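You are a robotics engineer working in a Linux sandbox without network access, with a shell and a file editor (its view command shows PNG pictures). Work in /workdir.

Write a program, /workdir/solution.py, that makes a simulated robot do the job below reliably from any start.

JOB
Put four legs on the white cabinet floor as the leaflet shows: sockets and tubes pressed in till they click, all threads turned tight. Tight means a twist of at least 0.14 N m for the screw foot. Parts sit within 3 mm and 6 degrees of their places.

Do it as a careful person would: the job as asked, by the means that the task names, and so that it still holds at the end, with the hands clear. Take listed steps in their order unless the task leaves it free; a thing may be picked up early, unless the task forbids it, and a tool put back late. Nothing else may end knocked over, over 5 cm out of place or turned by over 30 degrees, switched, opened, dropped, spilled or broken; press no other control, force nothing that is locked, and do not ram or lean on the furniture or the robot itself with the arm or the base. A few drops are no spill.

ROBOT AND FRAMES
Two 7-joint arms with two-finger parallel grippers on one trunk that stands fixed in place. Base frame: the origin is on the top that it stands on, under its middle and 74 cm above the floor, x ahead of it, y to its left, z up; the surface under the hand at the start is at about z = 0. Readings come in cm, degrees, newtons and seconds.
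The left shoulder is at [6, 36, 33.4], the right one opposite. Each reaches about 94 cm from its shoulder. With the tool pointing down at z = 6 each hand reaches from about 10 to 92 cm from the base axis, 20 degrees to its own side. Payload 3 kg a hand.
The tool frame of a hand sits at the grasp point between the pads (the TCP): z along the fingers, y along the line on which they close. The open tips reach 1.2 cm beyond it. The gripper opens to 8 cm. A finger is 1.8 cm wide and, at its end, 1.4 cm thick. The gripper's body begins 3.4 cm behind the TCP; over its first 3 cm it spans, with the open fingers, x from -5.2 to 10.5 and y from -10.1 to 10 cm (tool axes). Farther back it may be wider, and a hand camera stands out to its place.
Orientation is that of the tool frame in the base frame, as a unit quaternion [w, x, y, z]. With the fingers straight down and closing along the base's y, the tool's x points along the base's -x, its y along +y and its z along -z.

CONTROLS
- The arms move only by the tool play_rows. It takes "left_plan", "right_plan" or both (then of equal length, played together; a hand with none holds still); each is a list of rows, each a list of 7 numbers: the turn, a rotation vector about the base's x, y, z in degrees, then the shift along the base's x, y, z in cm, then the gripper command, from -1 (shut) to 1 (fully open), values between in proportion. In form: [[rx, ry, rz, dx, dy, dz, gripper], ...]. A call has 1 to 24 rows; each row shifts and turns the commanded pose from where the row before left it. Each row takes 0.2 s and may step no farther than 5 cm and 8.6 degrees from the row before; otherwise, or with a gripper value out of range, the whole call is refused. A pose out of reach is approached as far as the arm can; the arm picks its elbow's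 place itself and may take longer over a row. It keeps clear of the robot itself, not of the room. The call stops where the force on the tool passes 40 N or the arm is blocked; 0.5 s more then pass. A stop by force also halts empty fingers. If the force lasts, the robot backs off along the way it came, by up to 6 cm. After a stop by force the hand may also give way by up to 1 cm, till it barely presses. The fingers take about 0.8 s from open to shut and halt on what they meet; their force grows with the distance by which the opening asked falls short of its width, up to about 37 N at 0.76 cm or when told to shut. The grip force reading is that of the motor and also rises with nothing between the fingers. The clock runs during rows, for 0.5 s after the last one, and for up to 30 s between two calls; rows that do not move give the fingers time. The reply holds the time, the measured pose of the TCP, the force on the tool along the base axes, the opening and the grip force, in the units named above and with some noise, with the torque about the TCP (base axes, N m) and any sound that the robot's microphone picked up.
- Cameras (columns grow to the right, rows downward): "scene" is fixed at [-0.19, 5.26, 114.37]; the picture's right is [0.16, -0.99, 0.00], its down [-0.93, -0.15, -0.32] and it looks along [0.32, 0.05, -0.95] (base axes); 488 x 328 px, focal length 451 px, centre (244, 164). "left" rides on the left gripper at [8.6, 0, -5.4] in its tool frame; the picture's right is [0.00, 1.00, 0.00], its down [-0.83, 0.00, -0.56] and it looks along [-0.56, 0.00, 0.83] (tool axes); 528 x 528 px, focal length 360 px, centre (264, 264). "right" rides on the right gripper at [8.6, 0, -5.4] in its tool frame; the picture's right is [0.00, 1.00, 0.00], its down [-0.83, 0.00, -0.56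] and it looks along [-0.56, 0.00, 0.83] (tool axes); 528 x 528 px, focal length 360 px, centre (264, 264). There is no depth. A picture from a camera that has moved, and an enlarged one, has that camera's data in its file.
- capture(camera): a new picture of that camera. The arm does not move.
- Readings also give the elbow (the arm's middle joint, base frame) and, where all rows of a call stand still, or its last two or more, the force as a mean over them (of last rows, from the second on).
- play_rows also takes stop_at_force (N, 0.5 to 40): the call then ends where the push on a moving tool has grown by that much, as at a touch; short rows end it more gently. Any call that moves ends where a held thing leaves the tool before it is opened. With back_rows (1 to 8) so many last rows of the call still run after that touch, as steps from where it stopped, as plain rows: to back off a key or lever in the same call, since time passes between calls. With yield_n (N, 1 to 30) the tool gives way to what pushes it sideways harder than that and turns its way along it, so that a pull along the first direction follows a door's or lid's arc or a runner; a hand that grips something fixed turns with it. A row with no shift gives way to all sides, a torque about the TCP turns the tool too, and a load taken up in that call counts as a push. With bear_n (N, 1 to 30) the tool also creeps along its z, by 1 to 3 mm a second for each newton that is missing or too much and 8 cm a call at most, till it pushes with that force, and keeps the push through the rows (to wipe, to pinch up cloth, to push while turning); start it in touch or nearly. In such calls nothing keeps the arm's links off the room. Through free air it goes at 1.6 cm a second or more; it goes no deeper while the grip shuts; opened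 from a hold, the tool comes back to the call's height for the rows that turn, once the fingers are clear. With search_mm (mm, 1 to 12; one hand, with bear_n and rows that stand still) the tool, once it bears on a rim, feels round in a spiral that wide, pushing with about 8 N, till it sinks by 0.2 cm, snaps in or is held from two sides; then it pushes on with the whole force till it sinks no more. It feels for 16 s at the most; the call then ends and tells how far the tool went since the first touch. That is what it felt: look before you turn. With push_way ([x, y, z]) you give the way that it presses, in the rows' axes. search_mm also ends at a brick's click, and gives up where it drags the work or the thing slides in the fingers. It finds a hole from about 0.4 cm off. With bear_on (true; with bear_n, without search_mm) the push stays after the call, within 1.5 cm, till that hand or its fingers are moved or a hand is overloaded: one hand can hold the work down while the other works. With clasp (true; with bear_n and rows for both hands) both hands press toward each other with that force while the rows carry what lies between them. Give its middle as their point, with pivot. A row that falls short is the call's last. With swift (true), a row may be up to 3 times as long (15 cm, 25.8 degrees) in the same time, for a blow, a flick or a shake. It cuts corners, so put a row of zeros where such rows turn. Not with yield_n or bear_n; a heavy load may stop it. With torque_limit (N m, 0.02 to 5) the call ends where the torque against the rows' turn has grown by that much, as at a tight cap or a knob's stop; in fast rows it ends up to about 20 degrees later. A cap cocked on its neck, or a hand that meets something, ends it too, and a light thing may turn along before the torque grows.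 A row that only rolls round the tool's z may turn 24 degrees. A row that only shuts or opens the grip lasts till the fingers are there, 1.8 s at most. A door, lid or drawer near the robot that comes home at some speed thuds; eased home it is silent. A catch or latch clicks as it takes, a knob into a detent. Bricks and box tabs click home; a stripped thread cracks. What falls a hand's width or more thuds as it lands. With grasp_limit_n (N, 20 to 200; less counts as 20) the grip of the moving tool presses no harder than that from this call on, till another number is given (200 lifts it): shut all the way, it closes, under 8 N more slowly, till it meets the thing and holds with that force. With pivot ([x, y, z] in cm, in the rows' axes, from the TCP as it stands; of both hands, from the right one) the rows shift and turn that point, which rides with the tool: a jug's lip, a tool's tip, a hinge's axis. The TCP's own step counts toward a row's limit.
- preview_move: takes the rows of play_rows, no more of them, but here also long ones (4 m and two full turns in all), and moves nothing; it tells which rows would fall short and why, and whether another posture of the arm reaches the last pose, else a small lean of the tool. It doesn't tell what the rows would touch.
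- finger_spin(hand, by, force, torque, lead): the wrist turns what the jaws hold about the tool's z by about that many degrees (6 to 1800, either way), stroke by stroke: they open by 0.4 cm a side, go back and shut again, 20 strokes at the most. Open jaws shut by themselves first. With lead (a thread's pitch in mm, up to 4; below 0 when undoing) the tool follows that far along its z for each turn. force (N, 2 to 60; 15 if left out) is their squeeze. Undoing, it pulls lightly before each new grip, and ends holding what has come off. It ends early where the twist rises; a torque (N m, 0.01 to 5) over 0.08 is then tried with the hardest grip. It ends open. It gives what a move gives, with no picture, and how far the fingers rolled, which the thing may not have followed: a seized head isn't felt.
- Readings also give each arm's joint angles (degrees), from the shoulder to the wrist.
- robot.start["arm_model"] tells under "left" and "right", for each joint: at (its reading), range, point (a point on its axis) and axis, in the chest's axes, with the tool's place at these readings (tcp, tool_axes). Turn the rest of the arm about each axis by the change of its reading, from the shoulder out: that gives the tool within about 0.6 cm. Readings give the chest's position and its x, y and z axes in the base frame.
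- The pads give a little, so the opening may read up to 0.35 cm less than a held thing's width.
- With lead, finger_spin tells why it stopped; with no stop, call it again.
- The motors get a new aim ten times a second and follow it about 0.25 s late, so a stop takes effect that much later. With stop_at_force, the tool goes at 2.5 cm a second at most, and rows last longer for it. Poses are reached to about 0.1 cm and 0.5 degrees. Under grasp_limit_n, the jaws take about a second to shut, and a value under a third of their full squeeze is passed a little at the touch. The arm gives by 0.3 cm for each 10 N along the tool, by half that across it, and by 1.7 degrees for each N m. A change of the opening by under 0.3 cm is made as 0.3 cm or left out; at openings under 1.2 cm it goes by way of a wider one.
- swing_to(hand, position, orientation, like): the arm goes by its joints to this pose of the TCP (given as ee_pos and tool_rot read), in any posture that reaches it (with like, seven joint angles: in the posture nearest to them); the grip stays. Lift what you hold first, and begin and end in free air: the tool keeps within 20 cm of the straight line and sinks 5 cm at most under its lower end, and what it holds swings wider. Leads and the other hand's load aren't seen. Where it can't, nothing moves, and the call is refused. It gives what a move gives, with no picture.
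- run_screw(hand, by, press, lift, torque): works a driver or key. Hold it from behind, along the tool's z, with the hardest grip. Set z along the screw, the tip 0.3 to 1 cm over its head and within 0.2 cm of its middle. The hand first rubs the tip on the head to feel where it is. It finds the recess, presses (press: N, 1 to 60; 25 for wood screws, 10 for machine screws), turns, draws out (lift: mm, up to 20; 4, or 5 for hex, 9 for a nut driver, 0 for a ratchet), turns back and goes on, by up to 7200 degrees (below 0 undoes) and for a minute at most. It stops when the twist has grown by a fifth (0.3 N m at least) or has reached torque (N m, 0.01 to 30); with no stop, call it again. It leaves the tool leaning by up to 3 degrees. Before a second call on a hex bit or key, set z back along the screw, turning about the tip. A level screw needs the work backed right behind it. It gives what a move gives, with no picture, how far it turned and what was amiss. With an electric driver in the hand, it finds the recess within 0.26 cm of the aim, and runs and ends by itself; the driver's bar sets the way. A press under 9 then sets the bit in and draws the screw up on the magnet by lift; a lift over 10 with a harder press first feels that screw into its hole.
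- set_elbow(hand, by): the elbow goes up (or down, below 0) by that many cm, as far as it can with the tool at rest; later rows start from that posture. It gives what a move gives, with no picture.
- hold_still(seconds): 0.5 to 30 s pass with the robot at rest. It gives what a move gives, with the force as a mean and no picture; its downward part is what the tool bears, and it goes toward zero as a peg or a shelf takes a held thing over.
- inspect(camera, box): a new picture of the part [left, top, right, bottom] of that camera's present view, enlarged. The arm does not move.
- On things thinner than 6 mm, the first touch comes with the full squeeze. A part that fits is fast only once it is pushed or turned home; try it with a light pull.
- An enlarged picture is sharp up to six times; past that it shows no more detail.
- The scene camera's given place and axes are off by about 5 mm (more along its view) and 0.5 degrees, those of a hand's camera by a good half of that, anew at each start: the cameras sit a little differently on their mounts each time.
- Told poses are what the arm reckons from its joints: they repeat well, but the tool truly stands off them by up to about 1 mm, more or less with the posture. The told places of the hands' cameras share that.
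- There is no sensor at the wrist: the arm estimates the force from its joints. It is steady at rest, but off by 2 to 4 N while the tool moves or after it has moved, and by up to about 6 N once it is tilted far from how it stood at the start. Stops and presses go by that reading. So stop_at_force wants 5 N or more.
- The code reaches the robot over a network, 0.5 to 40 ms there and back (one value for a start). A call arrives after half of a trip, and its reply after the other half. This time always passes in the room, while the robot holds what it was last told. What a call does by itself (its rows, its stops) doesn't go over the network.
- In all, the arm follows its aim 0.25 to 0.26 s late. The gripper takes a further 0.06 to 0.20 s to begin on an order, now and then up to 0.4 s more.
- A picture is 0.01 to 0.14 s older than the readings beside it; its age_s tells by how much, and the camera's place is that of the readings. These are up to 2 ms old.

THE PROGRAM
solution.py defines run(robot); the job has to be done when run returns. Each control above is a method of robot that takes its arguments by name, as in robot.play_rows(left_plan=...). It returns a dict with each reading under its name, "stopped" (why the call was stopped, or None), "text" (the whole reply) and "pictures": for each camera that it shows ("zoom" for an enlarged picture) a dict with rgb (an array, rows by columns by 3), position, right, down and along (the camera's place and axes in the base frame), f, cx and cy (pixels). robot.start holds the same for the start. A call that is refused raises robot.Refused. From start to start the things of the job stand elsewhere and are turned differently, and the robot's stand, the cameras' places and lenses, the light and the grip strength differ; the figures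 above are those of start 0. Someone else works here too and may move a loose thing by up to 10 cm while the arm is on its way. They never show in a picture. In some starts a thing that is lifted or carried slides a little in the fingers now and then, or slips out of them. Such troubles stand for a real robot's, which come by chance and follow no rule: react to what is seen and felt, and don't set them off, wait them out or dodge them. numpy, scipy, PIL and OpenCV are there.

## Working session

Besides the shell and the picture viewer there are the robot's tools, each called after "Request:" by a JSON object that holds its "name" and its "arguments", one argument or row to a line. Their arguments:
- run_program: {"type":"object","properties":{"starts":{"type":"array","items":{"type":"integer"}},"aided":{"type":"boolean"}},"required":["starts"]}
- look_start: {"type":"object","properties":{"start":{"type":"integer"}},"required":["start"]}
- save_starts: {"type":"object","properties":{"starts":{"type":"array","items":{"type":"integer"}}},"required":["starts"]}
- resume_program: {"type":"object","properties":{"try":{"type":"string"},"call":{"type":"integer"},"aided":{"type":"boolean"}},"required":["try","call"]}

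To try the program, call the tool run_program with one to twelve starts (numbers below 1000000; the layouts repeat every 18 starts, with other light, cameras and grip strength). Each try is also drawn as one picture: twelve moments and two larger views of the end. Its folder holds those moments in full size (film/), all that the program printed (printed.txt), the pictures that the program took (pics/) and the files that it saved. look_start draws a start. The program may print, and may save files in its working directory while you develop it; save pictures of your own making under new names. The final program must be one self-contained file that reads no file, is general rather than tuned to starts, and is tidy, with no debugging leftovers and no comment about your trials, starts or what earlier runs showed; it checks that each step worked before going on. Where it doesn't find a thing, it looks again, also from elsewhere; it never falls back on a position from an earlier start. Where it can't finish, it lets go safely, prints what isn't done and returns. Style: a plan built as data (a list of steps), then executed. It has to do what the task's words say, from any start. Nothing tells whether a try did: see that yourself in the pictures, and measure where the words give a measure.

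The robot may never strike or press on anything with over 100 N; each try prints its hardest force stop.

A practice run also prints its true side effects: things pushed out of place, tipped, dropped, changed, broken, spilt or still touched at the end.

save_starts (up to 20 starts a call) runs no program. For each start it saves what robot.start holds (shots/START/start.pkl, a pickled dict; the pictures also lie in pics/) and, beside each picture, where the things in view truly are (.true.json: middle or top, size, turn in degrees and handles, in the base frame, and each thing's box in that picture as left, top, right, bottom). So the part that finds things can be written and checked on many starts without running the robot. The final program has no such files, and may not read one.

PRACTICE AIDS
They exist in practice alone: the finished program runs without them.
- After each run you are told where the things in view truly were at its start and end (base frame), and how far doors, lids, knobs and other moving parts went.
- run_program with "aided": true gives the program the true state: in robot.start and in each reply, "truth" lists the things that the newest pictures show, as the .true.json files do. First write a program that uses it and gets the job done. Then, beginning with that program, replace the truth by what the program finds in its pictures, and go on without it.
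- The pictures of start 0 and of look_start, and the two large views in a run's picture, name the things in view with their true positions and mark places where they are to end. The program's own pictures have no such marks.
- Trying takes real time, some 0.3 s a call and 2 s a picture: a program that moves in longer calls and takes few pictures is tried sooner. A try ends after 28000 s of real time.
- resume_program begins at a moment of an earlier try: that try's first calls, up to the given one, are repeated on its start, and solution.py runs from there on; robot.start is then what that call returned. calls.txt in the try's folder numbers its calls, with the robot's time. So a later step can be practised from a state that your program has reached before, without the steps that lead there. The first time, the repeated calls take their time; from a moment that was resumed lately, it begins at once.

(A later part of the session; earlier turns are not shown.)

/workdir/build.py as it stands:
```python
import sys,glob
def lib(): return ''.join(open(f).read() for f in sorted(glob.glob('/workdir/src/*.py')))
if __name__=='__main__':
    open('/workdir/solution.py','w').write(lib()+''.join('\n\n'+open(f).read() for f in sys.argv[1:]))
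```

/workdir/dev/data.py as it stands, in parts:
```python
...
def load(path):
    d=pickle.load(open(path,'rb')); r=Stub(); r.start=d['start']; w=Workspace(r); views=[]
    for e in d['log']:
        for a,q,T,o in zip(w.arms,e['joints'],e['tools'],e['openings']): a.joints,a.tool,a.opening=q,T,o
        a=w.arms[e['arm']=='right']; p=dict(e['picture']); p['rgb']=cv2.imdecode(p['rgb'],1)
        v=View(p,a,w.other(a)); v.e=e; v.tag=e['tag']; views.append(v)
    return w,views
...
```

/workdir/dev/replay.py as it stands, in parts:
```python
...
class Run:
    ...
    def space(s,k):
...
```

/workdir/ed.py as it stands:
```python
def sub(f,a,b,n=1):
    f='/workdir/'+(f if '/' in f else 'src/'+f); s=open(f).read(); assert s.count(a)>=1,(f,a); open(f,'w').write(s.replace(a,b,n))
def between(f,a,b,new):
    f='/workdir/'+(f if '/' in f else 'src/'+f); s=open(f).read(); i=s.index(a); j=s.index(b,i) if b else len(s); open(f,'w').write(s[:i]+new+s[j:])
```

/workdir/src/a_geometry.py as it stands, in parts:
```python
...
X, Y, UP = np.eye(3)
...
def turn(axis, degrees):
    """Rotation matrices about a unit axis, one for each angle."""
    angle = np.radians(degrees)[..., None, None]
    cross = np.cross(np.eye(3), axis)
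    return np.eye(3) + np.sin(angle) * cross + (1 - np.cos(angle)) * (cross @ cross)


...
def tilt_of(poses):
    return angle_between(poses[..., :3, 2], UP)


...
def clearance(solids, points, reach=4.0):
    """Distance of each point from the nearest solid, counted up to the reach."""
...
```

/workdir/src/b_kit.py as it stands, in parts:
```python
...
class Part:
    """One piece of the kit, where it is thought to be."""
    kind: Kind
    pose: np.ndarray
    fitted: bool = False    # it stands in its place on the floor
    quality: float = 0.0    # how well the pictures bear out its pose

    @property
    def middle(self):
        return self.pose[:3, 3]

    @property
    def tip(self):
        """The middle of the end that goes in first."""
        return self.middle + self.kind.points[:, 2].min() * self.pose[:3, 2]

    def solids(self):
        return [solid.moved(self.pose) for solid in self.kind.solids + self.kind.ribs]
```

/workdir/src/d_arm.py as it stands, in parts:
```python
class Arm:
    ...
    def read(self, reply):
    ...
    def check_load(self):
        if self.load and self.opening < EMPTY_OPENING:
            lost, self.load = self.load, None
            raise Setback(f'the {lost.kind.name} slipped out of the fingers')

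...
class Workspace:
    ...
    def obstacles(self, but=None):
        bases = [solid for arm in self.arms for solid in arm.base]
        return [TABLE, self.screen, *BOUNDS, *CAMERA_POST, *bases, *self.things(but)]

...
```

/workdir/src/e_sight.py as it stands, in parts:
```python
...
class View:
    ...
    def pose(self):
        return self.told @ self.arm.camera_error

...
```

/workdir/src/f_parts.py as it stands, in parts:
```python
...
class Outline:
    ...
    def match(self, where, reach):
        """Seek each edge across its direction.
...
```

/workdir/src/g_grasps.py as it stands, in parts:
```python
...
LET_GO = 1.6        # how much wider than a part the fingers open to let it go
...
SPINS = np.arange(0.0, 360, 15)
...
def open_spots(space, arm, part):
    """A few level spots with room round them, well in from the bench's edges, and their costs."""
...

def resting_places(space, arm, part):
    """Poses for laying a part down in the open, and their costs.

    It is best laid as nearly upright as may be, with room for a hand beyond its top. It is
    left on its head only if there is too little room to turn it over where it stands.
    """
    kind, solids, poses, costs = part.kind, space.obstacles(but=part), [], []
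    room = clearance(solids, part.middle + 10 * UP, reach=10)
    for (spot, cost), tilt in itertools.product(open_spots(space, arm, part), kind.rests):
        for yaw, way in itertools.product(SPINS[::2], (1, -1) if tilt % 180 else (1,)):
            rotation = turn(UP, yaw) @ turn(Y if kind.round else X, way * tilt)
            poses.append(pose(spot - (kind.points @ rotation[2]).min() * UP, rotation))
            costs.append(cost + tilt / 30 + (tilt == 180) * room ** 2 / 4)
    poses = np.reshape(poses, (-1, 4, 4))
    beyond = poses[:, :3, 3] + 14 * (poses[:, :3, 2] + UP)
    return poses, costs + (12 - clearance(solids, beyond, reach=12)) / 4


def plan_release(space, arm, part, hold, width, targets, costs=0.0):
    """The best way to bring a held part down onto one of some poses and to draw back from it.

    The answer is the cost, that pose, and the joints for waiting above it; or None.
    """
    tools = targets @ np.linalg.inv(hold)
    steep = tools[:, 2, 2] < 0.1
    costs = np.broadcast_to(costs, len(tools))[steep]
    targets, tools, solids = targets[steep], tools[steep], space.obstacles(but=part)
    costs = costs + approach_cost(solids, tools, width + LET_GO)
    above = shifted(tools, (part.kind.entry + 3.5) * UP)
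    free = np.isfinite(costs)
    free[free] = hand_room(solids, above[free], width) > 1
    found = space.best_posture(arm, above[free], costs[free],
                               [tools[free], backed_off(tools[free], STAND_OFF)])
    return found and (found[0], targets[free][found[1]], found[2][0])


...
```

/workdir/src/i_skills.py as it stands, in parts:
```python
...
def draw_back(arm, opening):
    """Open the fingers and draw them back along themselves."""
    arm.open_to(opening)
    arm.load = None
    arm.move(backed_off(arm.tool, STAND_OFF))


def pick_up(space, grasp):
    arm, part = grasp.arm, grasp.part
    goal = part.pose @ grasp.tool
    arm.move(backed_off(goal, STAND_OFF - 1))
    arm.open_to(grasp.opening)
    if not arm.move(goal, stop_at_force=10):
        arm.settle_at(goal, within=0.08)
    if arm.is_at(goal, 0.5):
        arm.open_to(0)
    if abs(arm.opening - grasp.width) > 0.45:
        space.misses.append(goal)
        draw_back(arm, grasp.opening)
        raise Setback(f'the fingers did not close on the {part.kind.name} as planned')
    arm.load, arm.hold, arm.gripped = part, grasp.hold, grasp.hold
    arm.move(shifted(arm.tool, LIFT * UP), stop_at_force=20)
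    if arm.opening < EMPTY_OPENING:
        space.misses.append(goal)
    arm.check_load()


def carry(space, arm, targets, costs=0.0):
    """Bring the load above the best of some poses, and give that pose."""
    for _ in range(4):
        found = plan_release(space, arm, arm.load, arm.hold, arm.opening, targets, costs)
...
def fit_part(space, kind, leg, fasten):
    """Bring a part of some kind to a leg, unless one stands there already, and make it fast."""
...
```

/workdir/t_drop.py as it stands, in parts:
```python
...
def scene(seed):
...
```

```bash
cd /workdir; wc -l d0.txt d1.txt; cat d0.txt d1.txt | grep -v "aside [012] shove [01] \[\] " | cut -c1-170; python - <<'E'
import re,numpy as np,cv2
im=np.full((500,700,3),255,np.uint8)
for l in open('/workdir/d0.txt').readlines()+open('/workdir/d1.txt').readlines():
    m=re.match(r'\d+ (\w+) (\w+) (\d+) \[(.*?)\]',l)
    if not m: continue
    x,y,z=map(float,m.group(4).split())
    cv2.putText(im,m.group(2)[0]+('' if m.group(1)=='ok' else m.group(3)),(int(350-4.5*y)-4,int(400-4.5*x)+4),0,0.45,(0,150,0) if m.group(1)=='ok' else (0,0,255),1)
for y in (36,-36): cv2.circle(im,(int(350-4.5*y),400-27),34,(0,0,0))
cv2.circle(im,(350,400),21,(0,0,0))
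cv2.imwrite('/workdir/pics/m1.png',im)
E
```

```text
  174 d0.txt
  144 d1.txt
  318 total
4 ok foot 180 [-3. 14.  2.] [-32.  12.] aside 1 shove 0 ['no free way was found for the left arm'] 202s
5 ok foot 90 [ 17. -38.   4.] [-11. -40.] aside 0 shove 2 [] 26s
18 FAIL tube 0 [11. 44.  4.] [-23.  42.] aside 0 shove 0 ['no tube lies so that it can be grasped'] 63s
23 FAIL foot 180 [12. 26.  2.] [-21.  14.] aside 0 shove 0 ['no foot lies so that it can be grasped'] 15s
28 ok foot 90 [ -7. -50.   2.] [-35. -52.] aside 1 shove 3 [] 41s
34 ok socket 180 [43. 11.  5.] [10. -1.] aside 7 shove 0 ['no socket came to lie so that it can be '] 23s
53 ok socket 180 [51. 50.  2.] [17. 58.] aside 2 shove 2 [] 31s
54 ok socket 180 [ 6. 62.  2.] [-28.  49.] aside 4 shove 0 [] 19s
71 ok socket 25 [-3. 12.  2.] [-36.  10.] aside 0 shove 0 ['no free way was found for the right arm'] 96s
96 ok foot 180 [34. -5.  6.] [0. 3.] aside 1 shove 3 [] 42s
126 ok socket 180 [ 62. -22.   2.] [ 29. -34.] aside 5 shove 0 [] 13s
132 ok socket 180 [66. 31.  2.] [33. 39.] aside 3 shove 0 [] 8s
133 FAIL foot 180 [13. 26.  2.] [-21.  14.] aside 0 shove 0 ['no foot lies so that it can be grasped'] 10s
150 ok socket 25 [  4. -10.   2.] [-29. -22.] aside 0 shove 0 ['no free way was found for the left arm'] 54s
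1002 FAIL tube 180 [13. 43.  4.] [-21.  31.] aside 0 shove 0 ['no tube lies so that it can be grasped'] 76s
1007 ok socket 180 [11. 22.  2.] [-22.  10.] aside 7 shove 0 ['no socket came to lie so that it can be '] 29s
1008 ok socket 180 [63. 56.  2.] [29. 43.] aside 7 shove 1 ['no socket came to lie so that it can be '] 37s
1009 ok socket 180 [ 30. -40.   4.] [  1. -42.] aside 3 shove 0 [] 14s
1015 FAIL tube 180 [17. 29.  4.] [-17.  17.] aside 0 shove 0 ['no tube lies so that it can be grasped'] 36s
1028 ok foot 180 [16. 16.  2.] [-18.   4.] aside 2 shove 2 [] 58s
1034 ok foot 180 [15. 13.  2.] [-19.   1.] aside 3 shove 1 [] 37s
1045 ok foot 180 [-8. 58.  2.] [-37.  56.] aside 1 shove 3 ['no free way was found for the left arm'] 241s
1048 FAIL foot 180 [ 2. -8.  2.] [-27. -10.] aside 0 shove 0 ['no foot lies so that it can be grasped'] 16s
1059 FAIL tube 90 [15. 40.  3.] [-14.  38.] aside 0 shove 0 ['no tube lies so that it can be grasped'] 20s
1062 FAIL tube 90 [ 4. 23.  2.] [-30.  31.] aside 0 shove 0 ['no tube lies so that it can be grasped'] 24s
1063 ok foot 180 [14. -7.  2.] [-19. -19.] aside 1 shove 2 [] 33s
1071 FAIL socket 25 [ -6. -22.   2.] [-35. -24.] aside 1 shove 0 ['no socket lies so that it can be grasped'] 40s
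1084 ok foot 180 [14. -5.  2.] [-19.  -7.] aside 2 shove 3 [] 47s
1090 ok foot 180 [37. 11.  6.] [ 3. -1.] aside 2 shove 2 [] 31s
1100 FAIL socket 25 [ -4. -21.   2.] [-38. -33.] aside 0 shove 0 ['no socket lies so that it can be grasped'] 22s
1111 ok foot 180 [44. -5.  6.] [10.  3.] aside 2 shove 2 [] 30s
1113 FAIL foot 180 [13. 27.  2.] [-21.  34.] aside 0 shove 0 ['no foot lies so that it can be grasped'] 12s
1120 ok socket 180 [16. -1.  5.] [-12.  -3.] aside 3 shove 0 [] 7s
1122 FAIL foot 180 [ 2. 20.  2.] [-32.  28.] aside 0 shove 0 ['no foot lies so that it can be grasped'] 15s
1123 FAIL tube 0 [ 7. 27.  4.] [-26.  15.] aside 0 shove 0 ['no tube lies so that it can be grasped'] 58s
1131 ok tube 90 [ 9. 13.  2.] [-25.   1.] aside 1 shove 0 ['no free way was found for the right arm'] 70s
```

View /workdir/pics/m1.png

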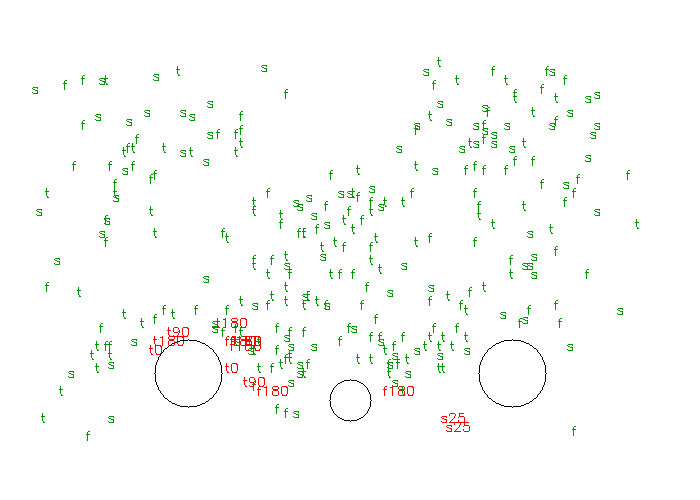

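```bash
cd /workdir; cat > t_drop2.py <<'E'
import sys; A2=sys.argv[1:]
src=open('t_drop.py').read().split("if __name__")[0]; exec(src)
_la=lay_aside
def lay_aside(space,arm):
    p=arm.load; _la(space,arm); print('       -> laid at',p.middle.round(),'tilt',round(tilt_of(p.pose)))
for seed in map(int,A2):
    w,p,leg,tilt=scene(seed); print(seed,p.kind.name,tilt,p.middle.round())
    try: fit_part(w,p.kind,leg,fasten)
    except Setback as e: print('  SETBACK',e)
E
OMP_NUM_THREADS=1 python t_drop2.py 34 126 1008 96 1090 1084 2>&1 | grep -v alt
```

```text
34 socket 180 [43. 11.  5.]
    socket [43. 11. 12.] right c12.0 z0.4 s4.3 p-135 slant45 o3.1 ASIDE
       -> laid at [ 60. -37.   2.] tilt 104
    socket [ 60. -37.   9.] right c7.0 z1.4 s0.5 p-90 slant14 o6.1 ASIDE
       -> laid at [ 60. -37.   2.] tilt 104
    socket [ 60. -37.   9.] right c6.7 z1.4 s0.5 p-90 slant14 o6.1 ASIDE
       -> laid at [ 60. -37.   2.] tilt 104
    socket [ 60. -37.   9.] right c6.7 z1.4 s0.5 p-90 slant14 o6.1 ASIDE
       -> laid at [ 63. -31.   2.] tilt 104
    socket [ 63. -31.   9.] right c6.8 z1.4 s0.5 p-90 slant14 o6.1 ASIDE
       -> laid at [ 63. -31.   2.] tilt 104
    socket [ 63. -31.   9.] right c6.7 z1.4 s0.5 p-90 slant14 o6.1 ASIDE
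       -> laid at [ 60. -37.   2.] tilt 104
  SETBACK no socket came to lie so that it can be fitted
126 socket 180 [ 62. -22.   2.]
    socket [ 62. -22.   9.] right c11.3 z0.3 s4.1 p-135 slant45 o3.1 ASIDE
       -> laid at [ 60. -37.   2.] tilt 104
    socket [ 60. -37.   9.] right c7.3 z0.9 s0.5 p-90 slant14 o6.1 ASIDE
       -> laid at [ 60. -37.   2.] tilt 104
    socket [ 60. -37.   9.] right c7.5 z0.9 s0.5 p-90 slant14 o6.1 ASIDE
       -> laid at [ 60. -37.   2.] tilt 104
    socket [ 60. -37.   9.] right c7.5 z0.9 s0.5 p-90 slant14 o6.1 ASIDE
       -> laid at [ 63. -37.   2.] tilt 104
    socket [ 63. -37.   9.] right c4.5 z1.4 s-0.0 p-60 slant44 o6.1 ASIDE
       -> laid at [ 63. -37.   2.] tilt 25
1008 socket 180 [63. 56.  2.]
    SHOVE socket [63. 56.  2.] left cost 10.1 [ 3.5 -6.1  0. ]
    socket [66. 49.  9.] left c18.0 z9.4 s12.1 p165 slant15 o1.9 ASIDE
       -> laid at [60. 44.  2.] tilt 104
    socket [60. 44.  9.] left c8.3 z0.5 s1.7 p90 slant14 o5.2 ASIDE
       -> laid at [63. 59.  2.] tilt 104
    socket [63. 59.  9.] left c7.0 z1.4 s0.5 p-90 slant14 o6.1 ASIDE
       -> laid at [63. 59.  2.] tilt 104
    socket [63. 59.  9.] left c7.4 z1.4 s0.5 p-90 slant14 o6.1 ASIDE
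       -> laid at [63. 59.  2.] tilt 104
    socket [63. 59.  9.] left c7.6 z1.4 s0.5 p-90 slant14 o6.1 ASIDE
       -> laid at [63. 56.  2.] tilt 104
  SETBACK no socket came to lie so that it can be fitted
96 foot 180 [34. -5.  6.]
    SHOVE foot [34. -5.  6.] left cost 8.6 [-6.1 -3.5  0. ]
    SHOVE foot [28. -9.  6.] left cost 8.7 [-7.  0.  0.]
    SHOVE foot [21. -9.  6.] left cost 7.6 [-6.1 -3.5  0. ]
    foot [ 15. -12.  13.] right c11.2 z-1.4 s-0.0 p135 slant45 o3.0 ASIDE
       -> laid at [ 54. -55.   2.] tilt 90
1090 foot 180 [37. 11.  6.]
    SHOVE foot [37. 11.  6.] right cost 9.0 [6.8 1.8 0. ]
    SHOVE foot [44. 13.  6.] right cost 7.8 [-7.  0.  0.]
    foot [37. 13. 13.] right c35.6 z-0.7 s0.0 p180 slant0 o4.2 ASIDE
       -> laid at [ 60. -34.   2.] tilt 180
    foot [ 60. -34.   9.] right c7.2 z-1.4 s-0.0 p-120 slant60 o4.2 ASIDE
       -> laid at [ 60. -34.   2.] tilt 90
1084 foot 180 [14. -5.  2.]
    SHOVE foot [14. -5.  2.] left cost 9.9 [-1.8 -6.8  0. ]
    SHOVE foot [ 13. -12.   2.] left cost 8.1 [-3.5 -6.1  0. ]
    SHOVE foot [  9. -18.   2.] left cost 15.3 [-6.8  1.8  0. ]
    foot [  2. -16.   9.] left c38.4 z-1.4 s-0.0 p165 slant15 o3.0 ASIDE
       -> laid at [60. 32.  2.] tilt 180
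    foot [60. 32.  9.] left c7.4 z-1.4 s-0.0 p-120 slant60 o4.2 ASIDE
       -> laid at [60. 32.  2.] tilt 90
    foot [60. 32.  9.] left c7.8 z1.5 s0.5 p60 slant30 o7.3 
```

```bash
cd /workdir; python - <<'E'
from ed import *
between('g_grasps.py','def resting_places','def plan_release','''def resting_places(space, arm, part):
    """Poses for laying a part down in the open, and their costs.

    It is best laid as nearly upright as may be, with room for a hand beyond its top. Once it
    lies in the open, laying it down no more upright than it was gains little.
    """
    kind, poses, costs = part.kind, [], []
    for (spot, cost), tilt in itertools.product(open_spots(space, arm, part), kind.rests):
        in_vain = 8 * part.layings * (tilt > tilt_of(part.pose) - 15)
        for yaw, way in itertools.product(SPINS[::2], (1, -1) if tilt % 180 else (1,)):
            rotation = turn(UP, yaw) @ turn(Y if kind.round else X, way * tilt)
            poses.append(pose(spot - (kind.points @ rotation[2]).min() * UP, rotation))
            costs.append(cost + tilt / 30 + in_vain)
    poses = np.reshape(poses, (-1, 4, 4))
    beyond = poses[:, :3, 3] + 14 * (poses[:, :3, 2] + UP)
    return poses, costs + (12 - clearance(space.obstacles(but=part), beyond, reach=12)) / 4


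''')
sub('b_kit.py','''    quality: float = 0.0    # how well the pictures bear out its pose
''','''    quality: float = 0.0    # how well the pictures bear out its pose
    layings: int = 0        # how often it has been laid down in the open
''')
sub('i_skills.py','''    arm.check_load()
    draw_back(arm, arm.opening + LET_GO)


# ---''','''    arm.check_load()
    arm.load.layings += 1
    draw_back(arm, arm.opening + LET_GO)


# ---''')
E
export OMP_NUM_THREADS=1; (python t_drop2.py 34 126 1008 54 53 1009 1120 2>&1 | grep -v alt > d0.txt &) ; python t_drop2.py 96 1090 1084 1007 132 1111 1034  2>&1 | grep -v alt; sleep 15; cat d0.txt
```

```text
96 foot 180 [34. -5.  6.]
    foot [34. -5. 13.] left c10.7 z-0.7 s0.0 p180 slant0 o4.2 ASIDE
       -> laid at [60. 38.  2.] tilt 180
    foot [60. 38.  9.] left c7.2 z-1.4 s-0.0 p-120 slant60 o4.2 ASIDE
       -> laid at [63. 29.  2.] tilt 90
1090 foot 180 [37. 11.  6.]
    foot [37. 11. 13.] right c10.5 z-0.7 s0.0 p180 slant0 o4.2 ASIDE
       -> laid at [ 60. -37.   2.] tilt 180
    foot [ 60. -37.   9.] right c7.0 z-1.4 s-0.0 p-120 slant60 o4.2 ASIDE
       -> laid at [ 60. -34.   2.] tilt 90
1084 foot 180 [14. -5.  2.]
    foot [14. -5.  9.] left c11.5 z-0.7 s0.0 p-165 slant15 o4.2 ASIDE
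       -> laid at [60. 32.  2.] tilt 180
    foot [60. 32.  9.] left c7.5 z-1.4 s-0.0 p-120 slant60 o4.2 ASIDE
       -> laid at [66. 38.  2.] tilt 90
1007 socket 180 [11. 22.  2.]
    socket [11. 22.  9.] right c15.8 z0.6 s4.5 p-135 slant45 o3.1 ASIDE
       -> laid at [ 60. -37.   2.] tilt 104
    socket [ 60. -37.   9.] right c7.6 z1.8 s0.0 p90 slant14 o6.1 ASIDE
       -> laid at [ 60. -37.   2.] tilt 25
132 socket 180 [66. 31.  2.]
    socket [66. 31.  9.] left c12.3 z0.4 s4.3 p135 slant45 o3.1 ASIDE
       -> laid at [63. 38.  2.] tilt 104
    socket [63. 38.  9.] left c8.5 z1.4 s0.5 p75 slant29 o4.9 ASIDE
       -> laid at [63. 35.  2.] tilt 25
1111 foot 180 [44. -5.  6.]
    foot [44. -5. 13.] left c10.4 z-0.7 s0.0 p180 slant0 o4.2 ASIDE
       -> laid at [60. 38.  2.] tilt 180
    foot [60. 38.  9.] left c7.7 z-1.4 s-0.0 p-120 slant60 o4.2 ASIDE
       -> laid at [63. 29.  2.] tilt 90
1034 foot 180 [15. 13.  2.]
    foot [15. 13.  9.] right c10.5 z-0.7 s0.0 p180 slant0 o4.2 ASIDE
       -> laid at [ 60. -37.   2.] tilt 180
    foot [ 60. -37.   9.] right c7.1 z-1.4 s-0.0 p-120 slant60 o4.2 ASIDE
       -> laid at [ 60. -34.   2.] tilt 90
```

```bash
cd /workdir; sleep 30; cat d0.txt; grep -h "SETBACK" runs/03[2-9]*/log.txt | sed 's/.*SETBACK in//; s/view.*//' | sort | uniq -c | sort -rn; grep -B14 -A22 "cannot be put down" runs/039_start171/log.txt | cut -c1-220
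```

```text
     10  next_grasp : no foot lies so that it can be grasped 
      7  next_grasp : no tube was found 
      4  pick_up : the tube slipped out of the fingers 
      3  recognise : a tube no longer lies where it was seen 
      3  carry : the foot slipped out of the fingers 
      2  recognise : a foot no longer lies where it was seen 
      2  pick_up : the fingers did not close on the foot as planned 
      2  carry : the tube slipped out of the fingers 
      2  carry : the foot cannot be put down as it is held 
      1  recognise : the tube was not recognised from close by 
      1  recognise : a socket no longer lies where it was seen 
      1  reach_for : no free way was found for the left arm 
      1  pick_up : the fingers did not close on the socket as planned 
      1  carry : the socket cannot be put down as it is held 
1150.8    check_in_place -> ([92], 'foot [26.21 13.75 12.52] t2 q0.93', array([0.13, 0.8 , 1.98]), 'err [0.01 0.15 0.02] tilt 2.0/0') (0.0s cpu)
1189.0    spin left [  84.  -24.  -47.  172.  -36.   30. -198.] 13.86 ['fingers rolled: 540.0']
1198.8    check_in_place -> ([93], 'foot [26.21 13.8  12.15] t2 q0.94', array([0.18, 0.43, 2.28]), 'err [0.01 0.3  0.15] tilt 2.3/0') (0.0s cpu)
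1242.4    spin left [ 43. -18.   6. 174.   5.  24. -61.] 13.58 ['fingers rolled: 363.0']
1247.6    check_in_place -> ([94], 'foot [26.26 13.75 11.84] t3 q0.93', array([0.16, 0.12, 2.87]), 'err [0.06 0.25 0.14] tilt 2.9/0') (0.0s cpu)
1247.6  fit_part ======== foot [ -7.5 -11.5   0. ] call 585
1247.6    next_grasp -> right foot [ 54.01 -52.48   2.29] t179 q0.55 ASIDE c7.0 w2.0 z-1.4 s-0.0 p-120 slant59 o4.2 (0.9s cpu)
1258.5    recognise -> (np.True_, [95, 96], 'foot [ 54.07 -52.49   2.34] t178 q0.72', 'err [0.07 0.11 0.04] tilt 178.0/180', 'last 0.69') (0.2s cpu)
1263.6    recognise -> (np.True_, [95, 96, 97], 'foot [ 54.08 -52.5    2.29] t179 q0.67', 'err [ 0.08  0.1  -0.01] tilt 179.1/180', 'last 0.63') (0.3s cpu)
1263.6   pick_up right foot [ 54.08 -52.5    2.29] t179 q0.67 ASIDE c6.8 w2.0 z-1.4 s-0.0 p-120 slant60 o4.2
1271.9    shut o2.03
1275.2   pick_up -> o2.03 (0.0s cpu)
1275.2   lay_aside 
1280.1     look_at_load -> SLID v98 moved 2.85 hold [-0.23  0.    2.03] axis [-0.51  0.01  0.86] q0.48 err [-0.11  0.95  0.28] tilt 119.1/138 (0.4s cpu)
1280.1     SETBACK in carry : the foot cannot be put down as it is held view 98 call 607
1280.1  lay_aside 
1280.1    SETBACK in carry : the foot cannot be put down as it is held view 98 call 607
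1282.9  . play_r [6] [ 57.02 -44.49   5.34] F [-0.4  1.9  1.4] o2.00 ['stopped in row 3 (right hand): felt']
1282.9  let go foot [ 57.01 -45.71   3.7 ] t119 q0.67 tool [ 57.02 -44.49   5.34]
1287.1  survey 
1325.2   note_parts -> views [99, 100, 101, 102, 103, 104, 105, 106, 107, 108, 109, 110]
            foot [ 58.52 -48.22   2.52] t178 q0.82
            socket [81.32 47.69  2.21] t17 q0.44
            socket [94.94 55.1   2.54] t4 q0.28
            socket [80.25 55.11  2.21] t10 q0.27
            socket [81.52 40.69  1.96] t4 q0.26 (21.4s cpu)
1325.2  fit_part ======== foot [ -7.5 -11.5   0. ] call 647
1325.2    next_grasp -> right foot [ 58.52 -48.22   2.52] t178 q0.82 ASIDE c7.0 w2.0 z-1.4 s-0.0 p-120 slant59 o4.2 (1.0s cpu)
1357.1    recognise -> (np.True_, [111, 112], 'foot [ 58.6  -48.23   2.33] t178 q0.71', 'err [0.   0.17 0.03] tilt 178.1/180', 'last 0.71') (0.2s cpu)
1364.7    recognise -> (np.True_, [111, 112, 113], 'foot [ 58.61 -48.26   2.29] t179 q0.69', 'err [ 0.01  0.14 -0.01] tilt 179.2/180', 'last 0.69') (0.2s cpu)
1364.7   pick_up right foot [ 58.61 -48.26   2.29] t179 q0.69 ASIDE c6.8 w2.0 z-1.4 s-0.0 p-120 slant59 o4.2
1371.5    shut o2.03
1374.8   pick_up -> o2.03 (0.0s cpu)
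1374.8   lay_aside 
1380.7     look_at_load -> v114 moved 0.09 hold [-1.26  0.    0.94] axis [-0.86  0.    0.5 ] q0.70 err [0.02 0.01 0.01] tilt 90.5/91 (0.4s cpu)
1386.0    . play_r [5] [ 57.   -44.49   2.73] F [-0.8  2.8 -0.3] o2.03 ['stopped in row 9 (right hand): felt']
1386.0    let go foot [ 57.01 -46.05   2.57] t89 q0.69 tool [ 57.   -44.49   2.73]
1390.3   lay_aside ->  (0.6s cpu)
1390.3    next_grasp -> right foot [ 57.03 -46.03   2.56] t90 q0.69 fit c3.7 w5.1 z1.5 s0.0 p60 slant30 o7.3 (0.3s cpu)
```

```bash
cd /workdir; awk 'length>100{print FILENAME": "FNR}' src/*.py; python build.py dev/trace.py; cd /tmp && python -c "
import sys; sys.path.insert(0,'/workdir'); import solution"
```

```text
(no output)
```

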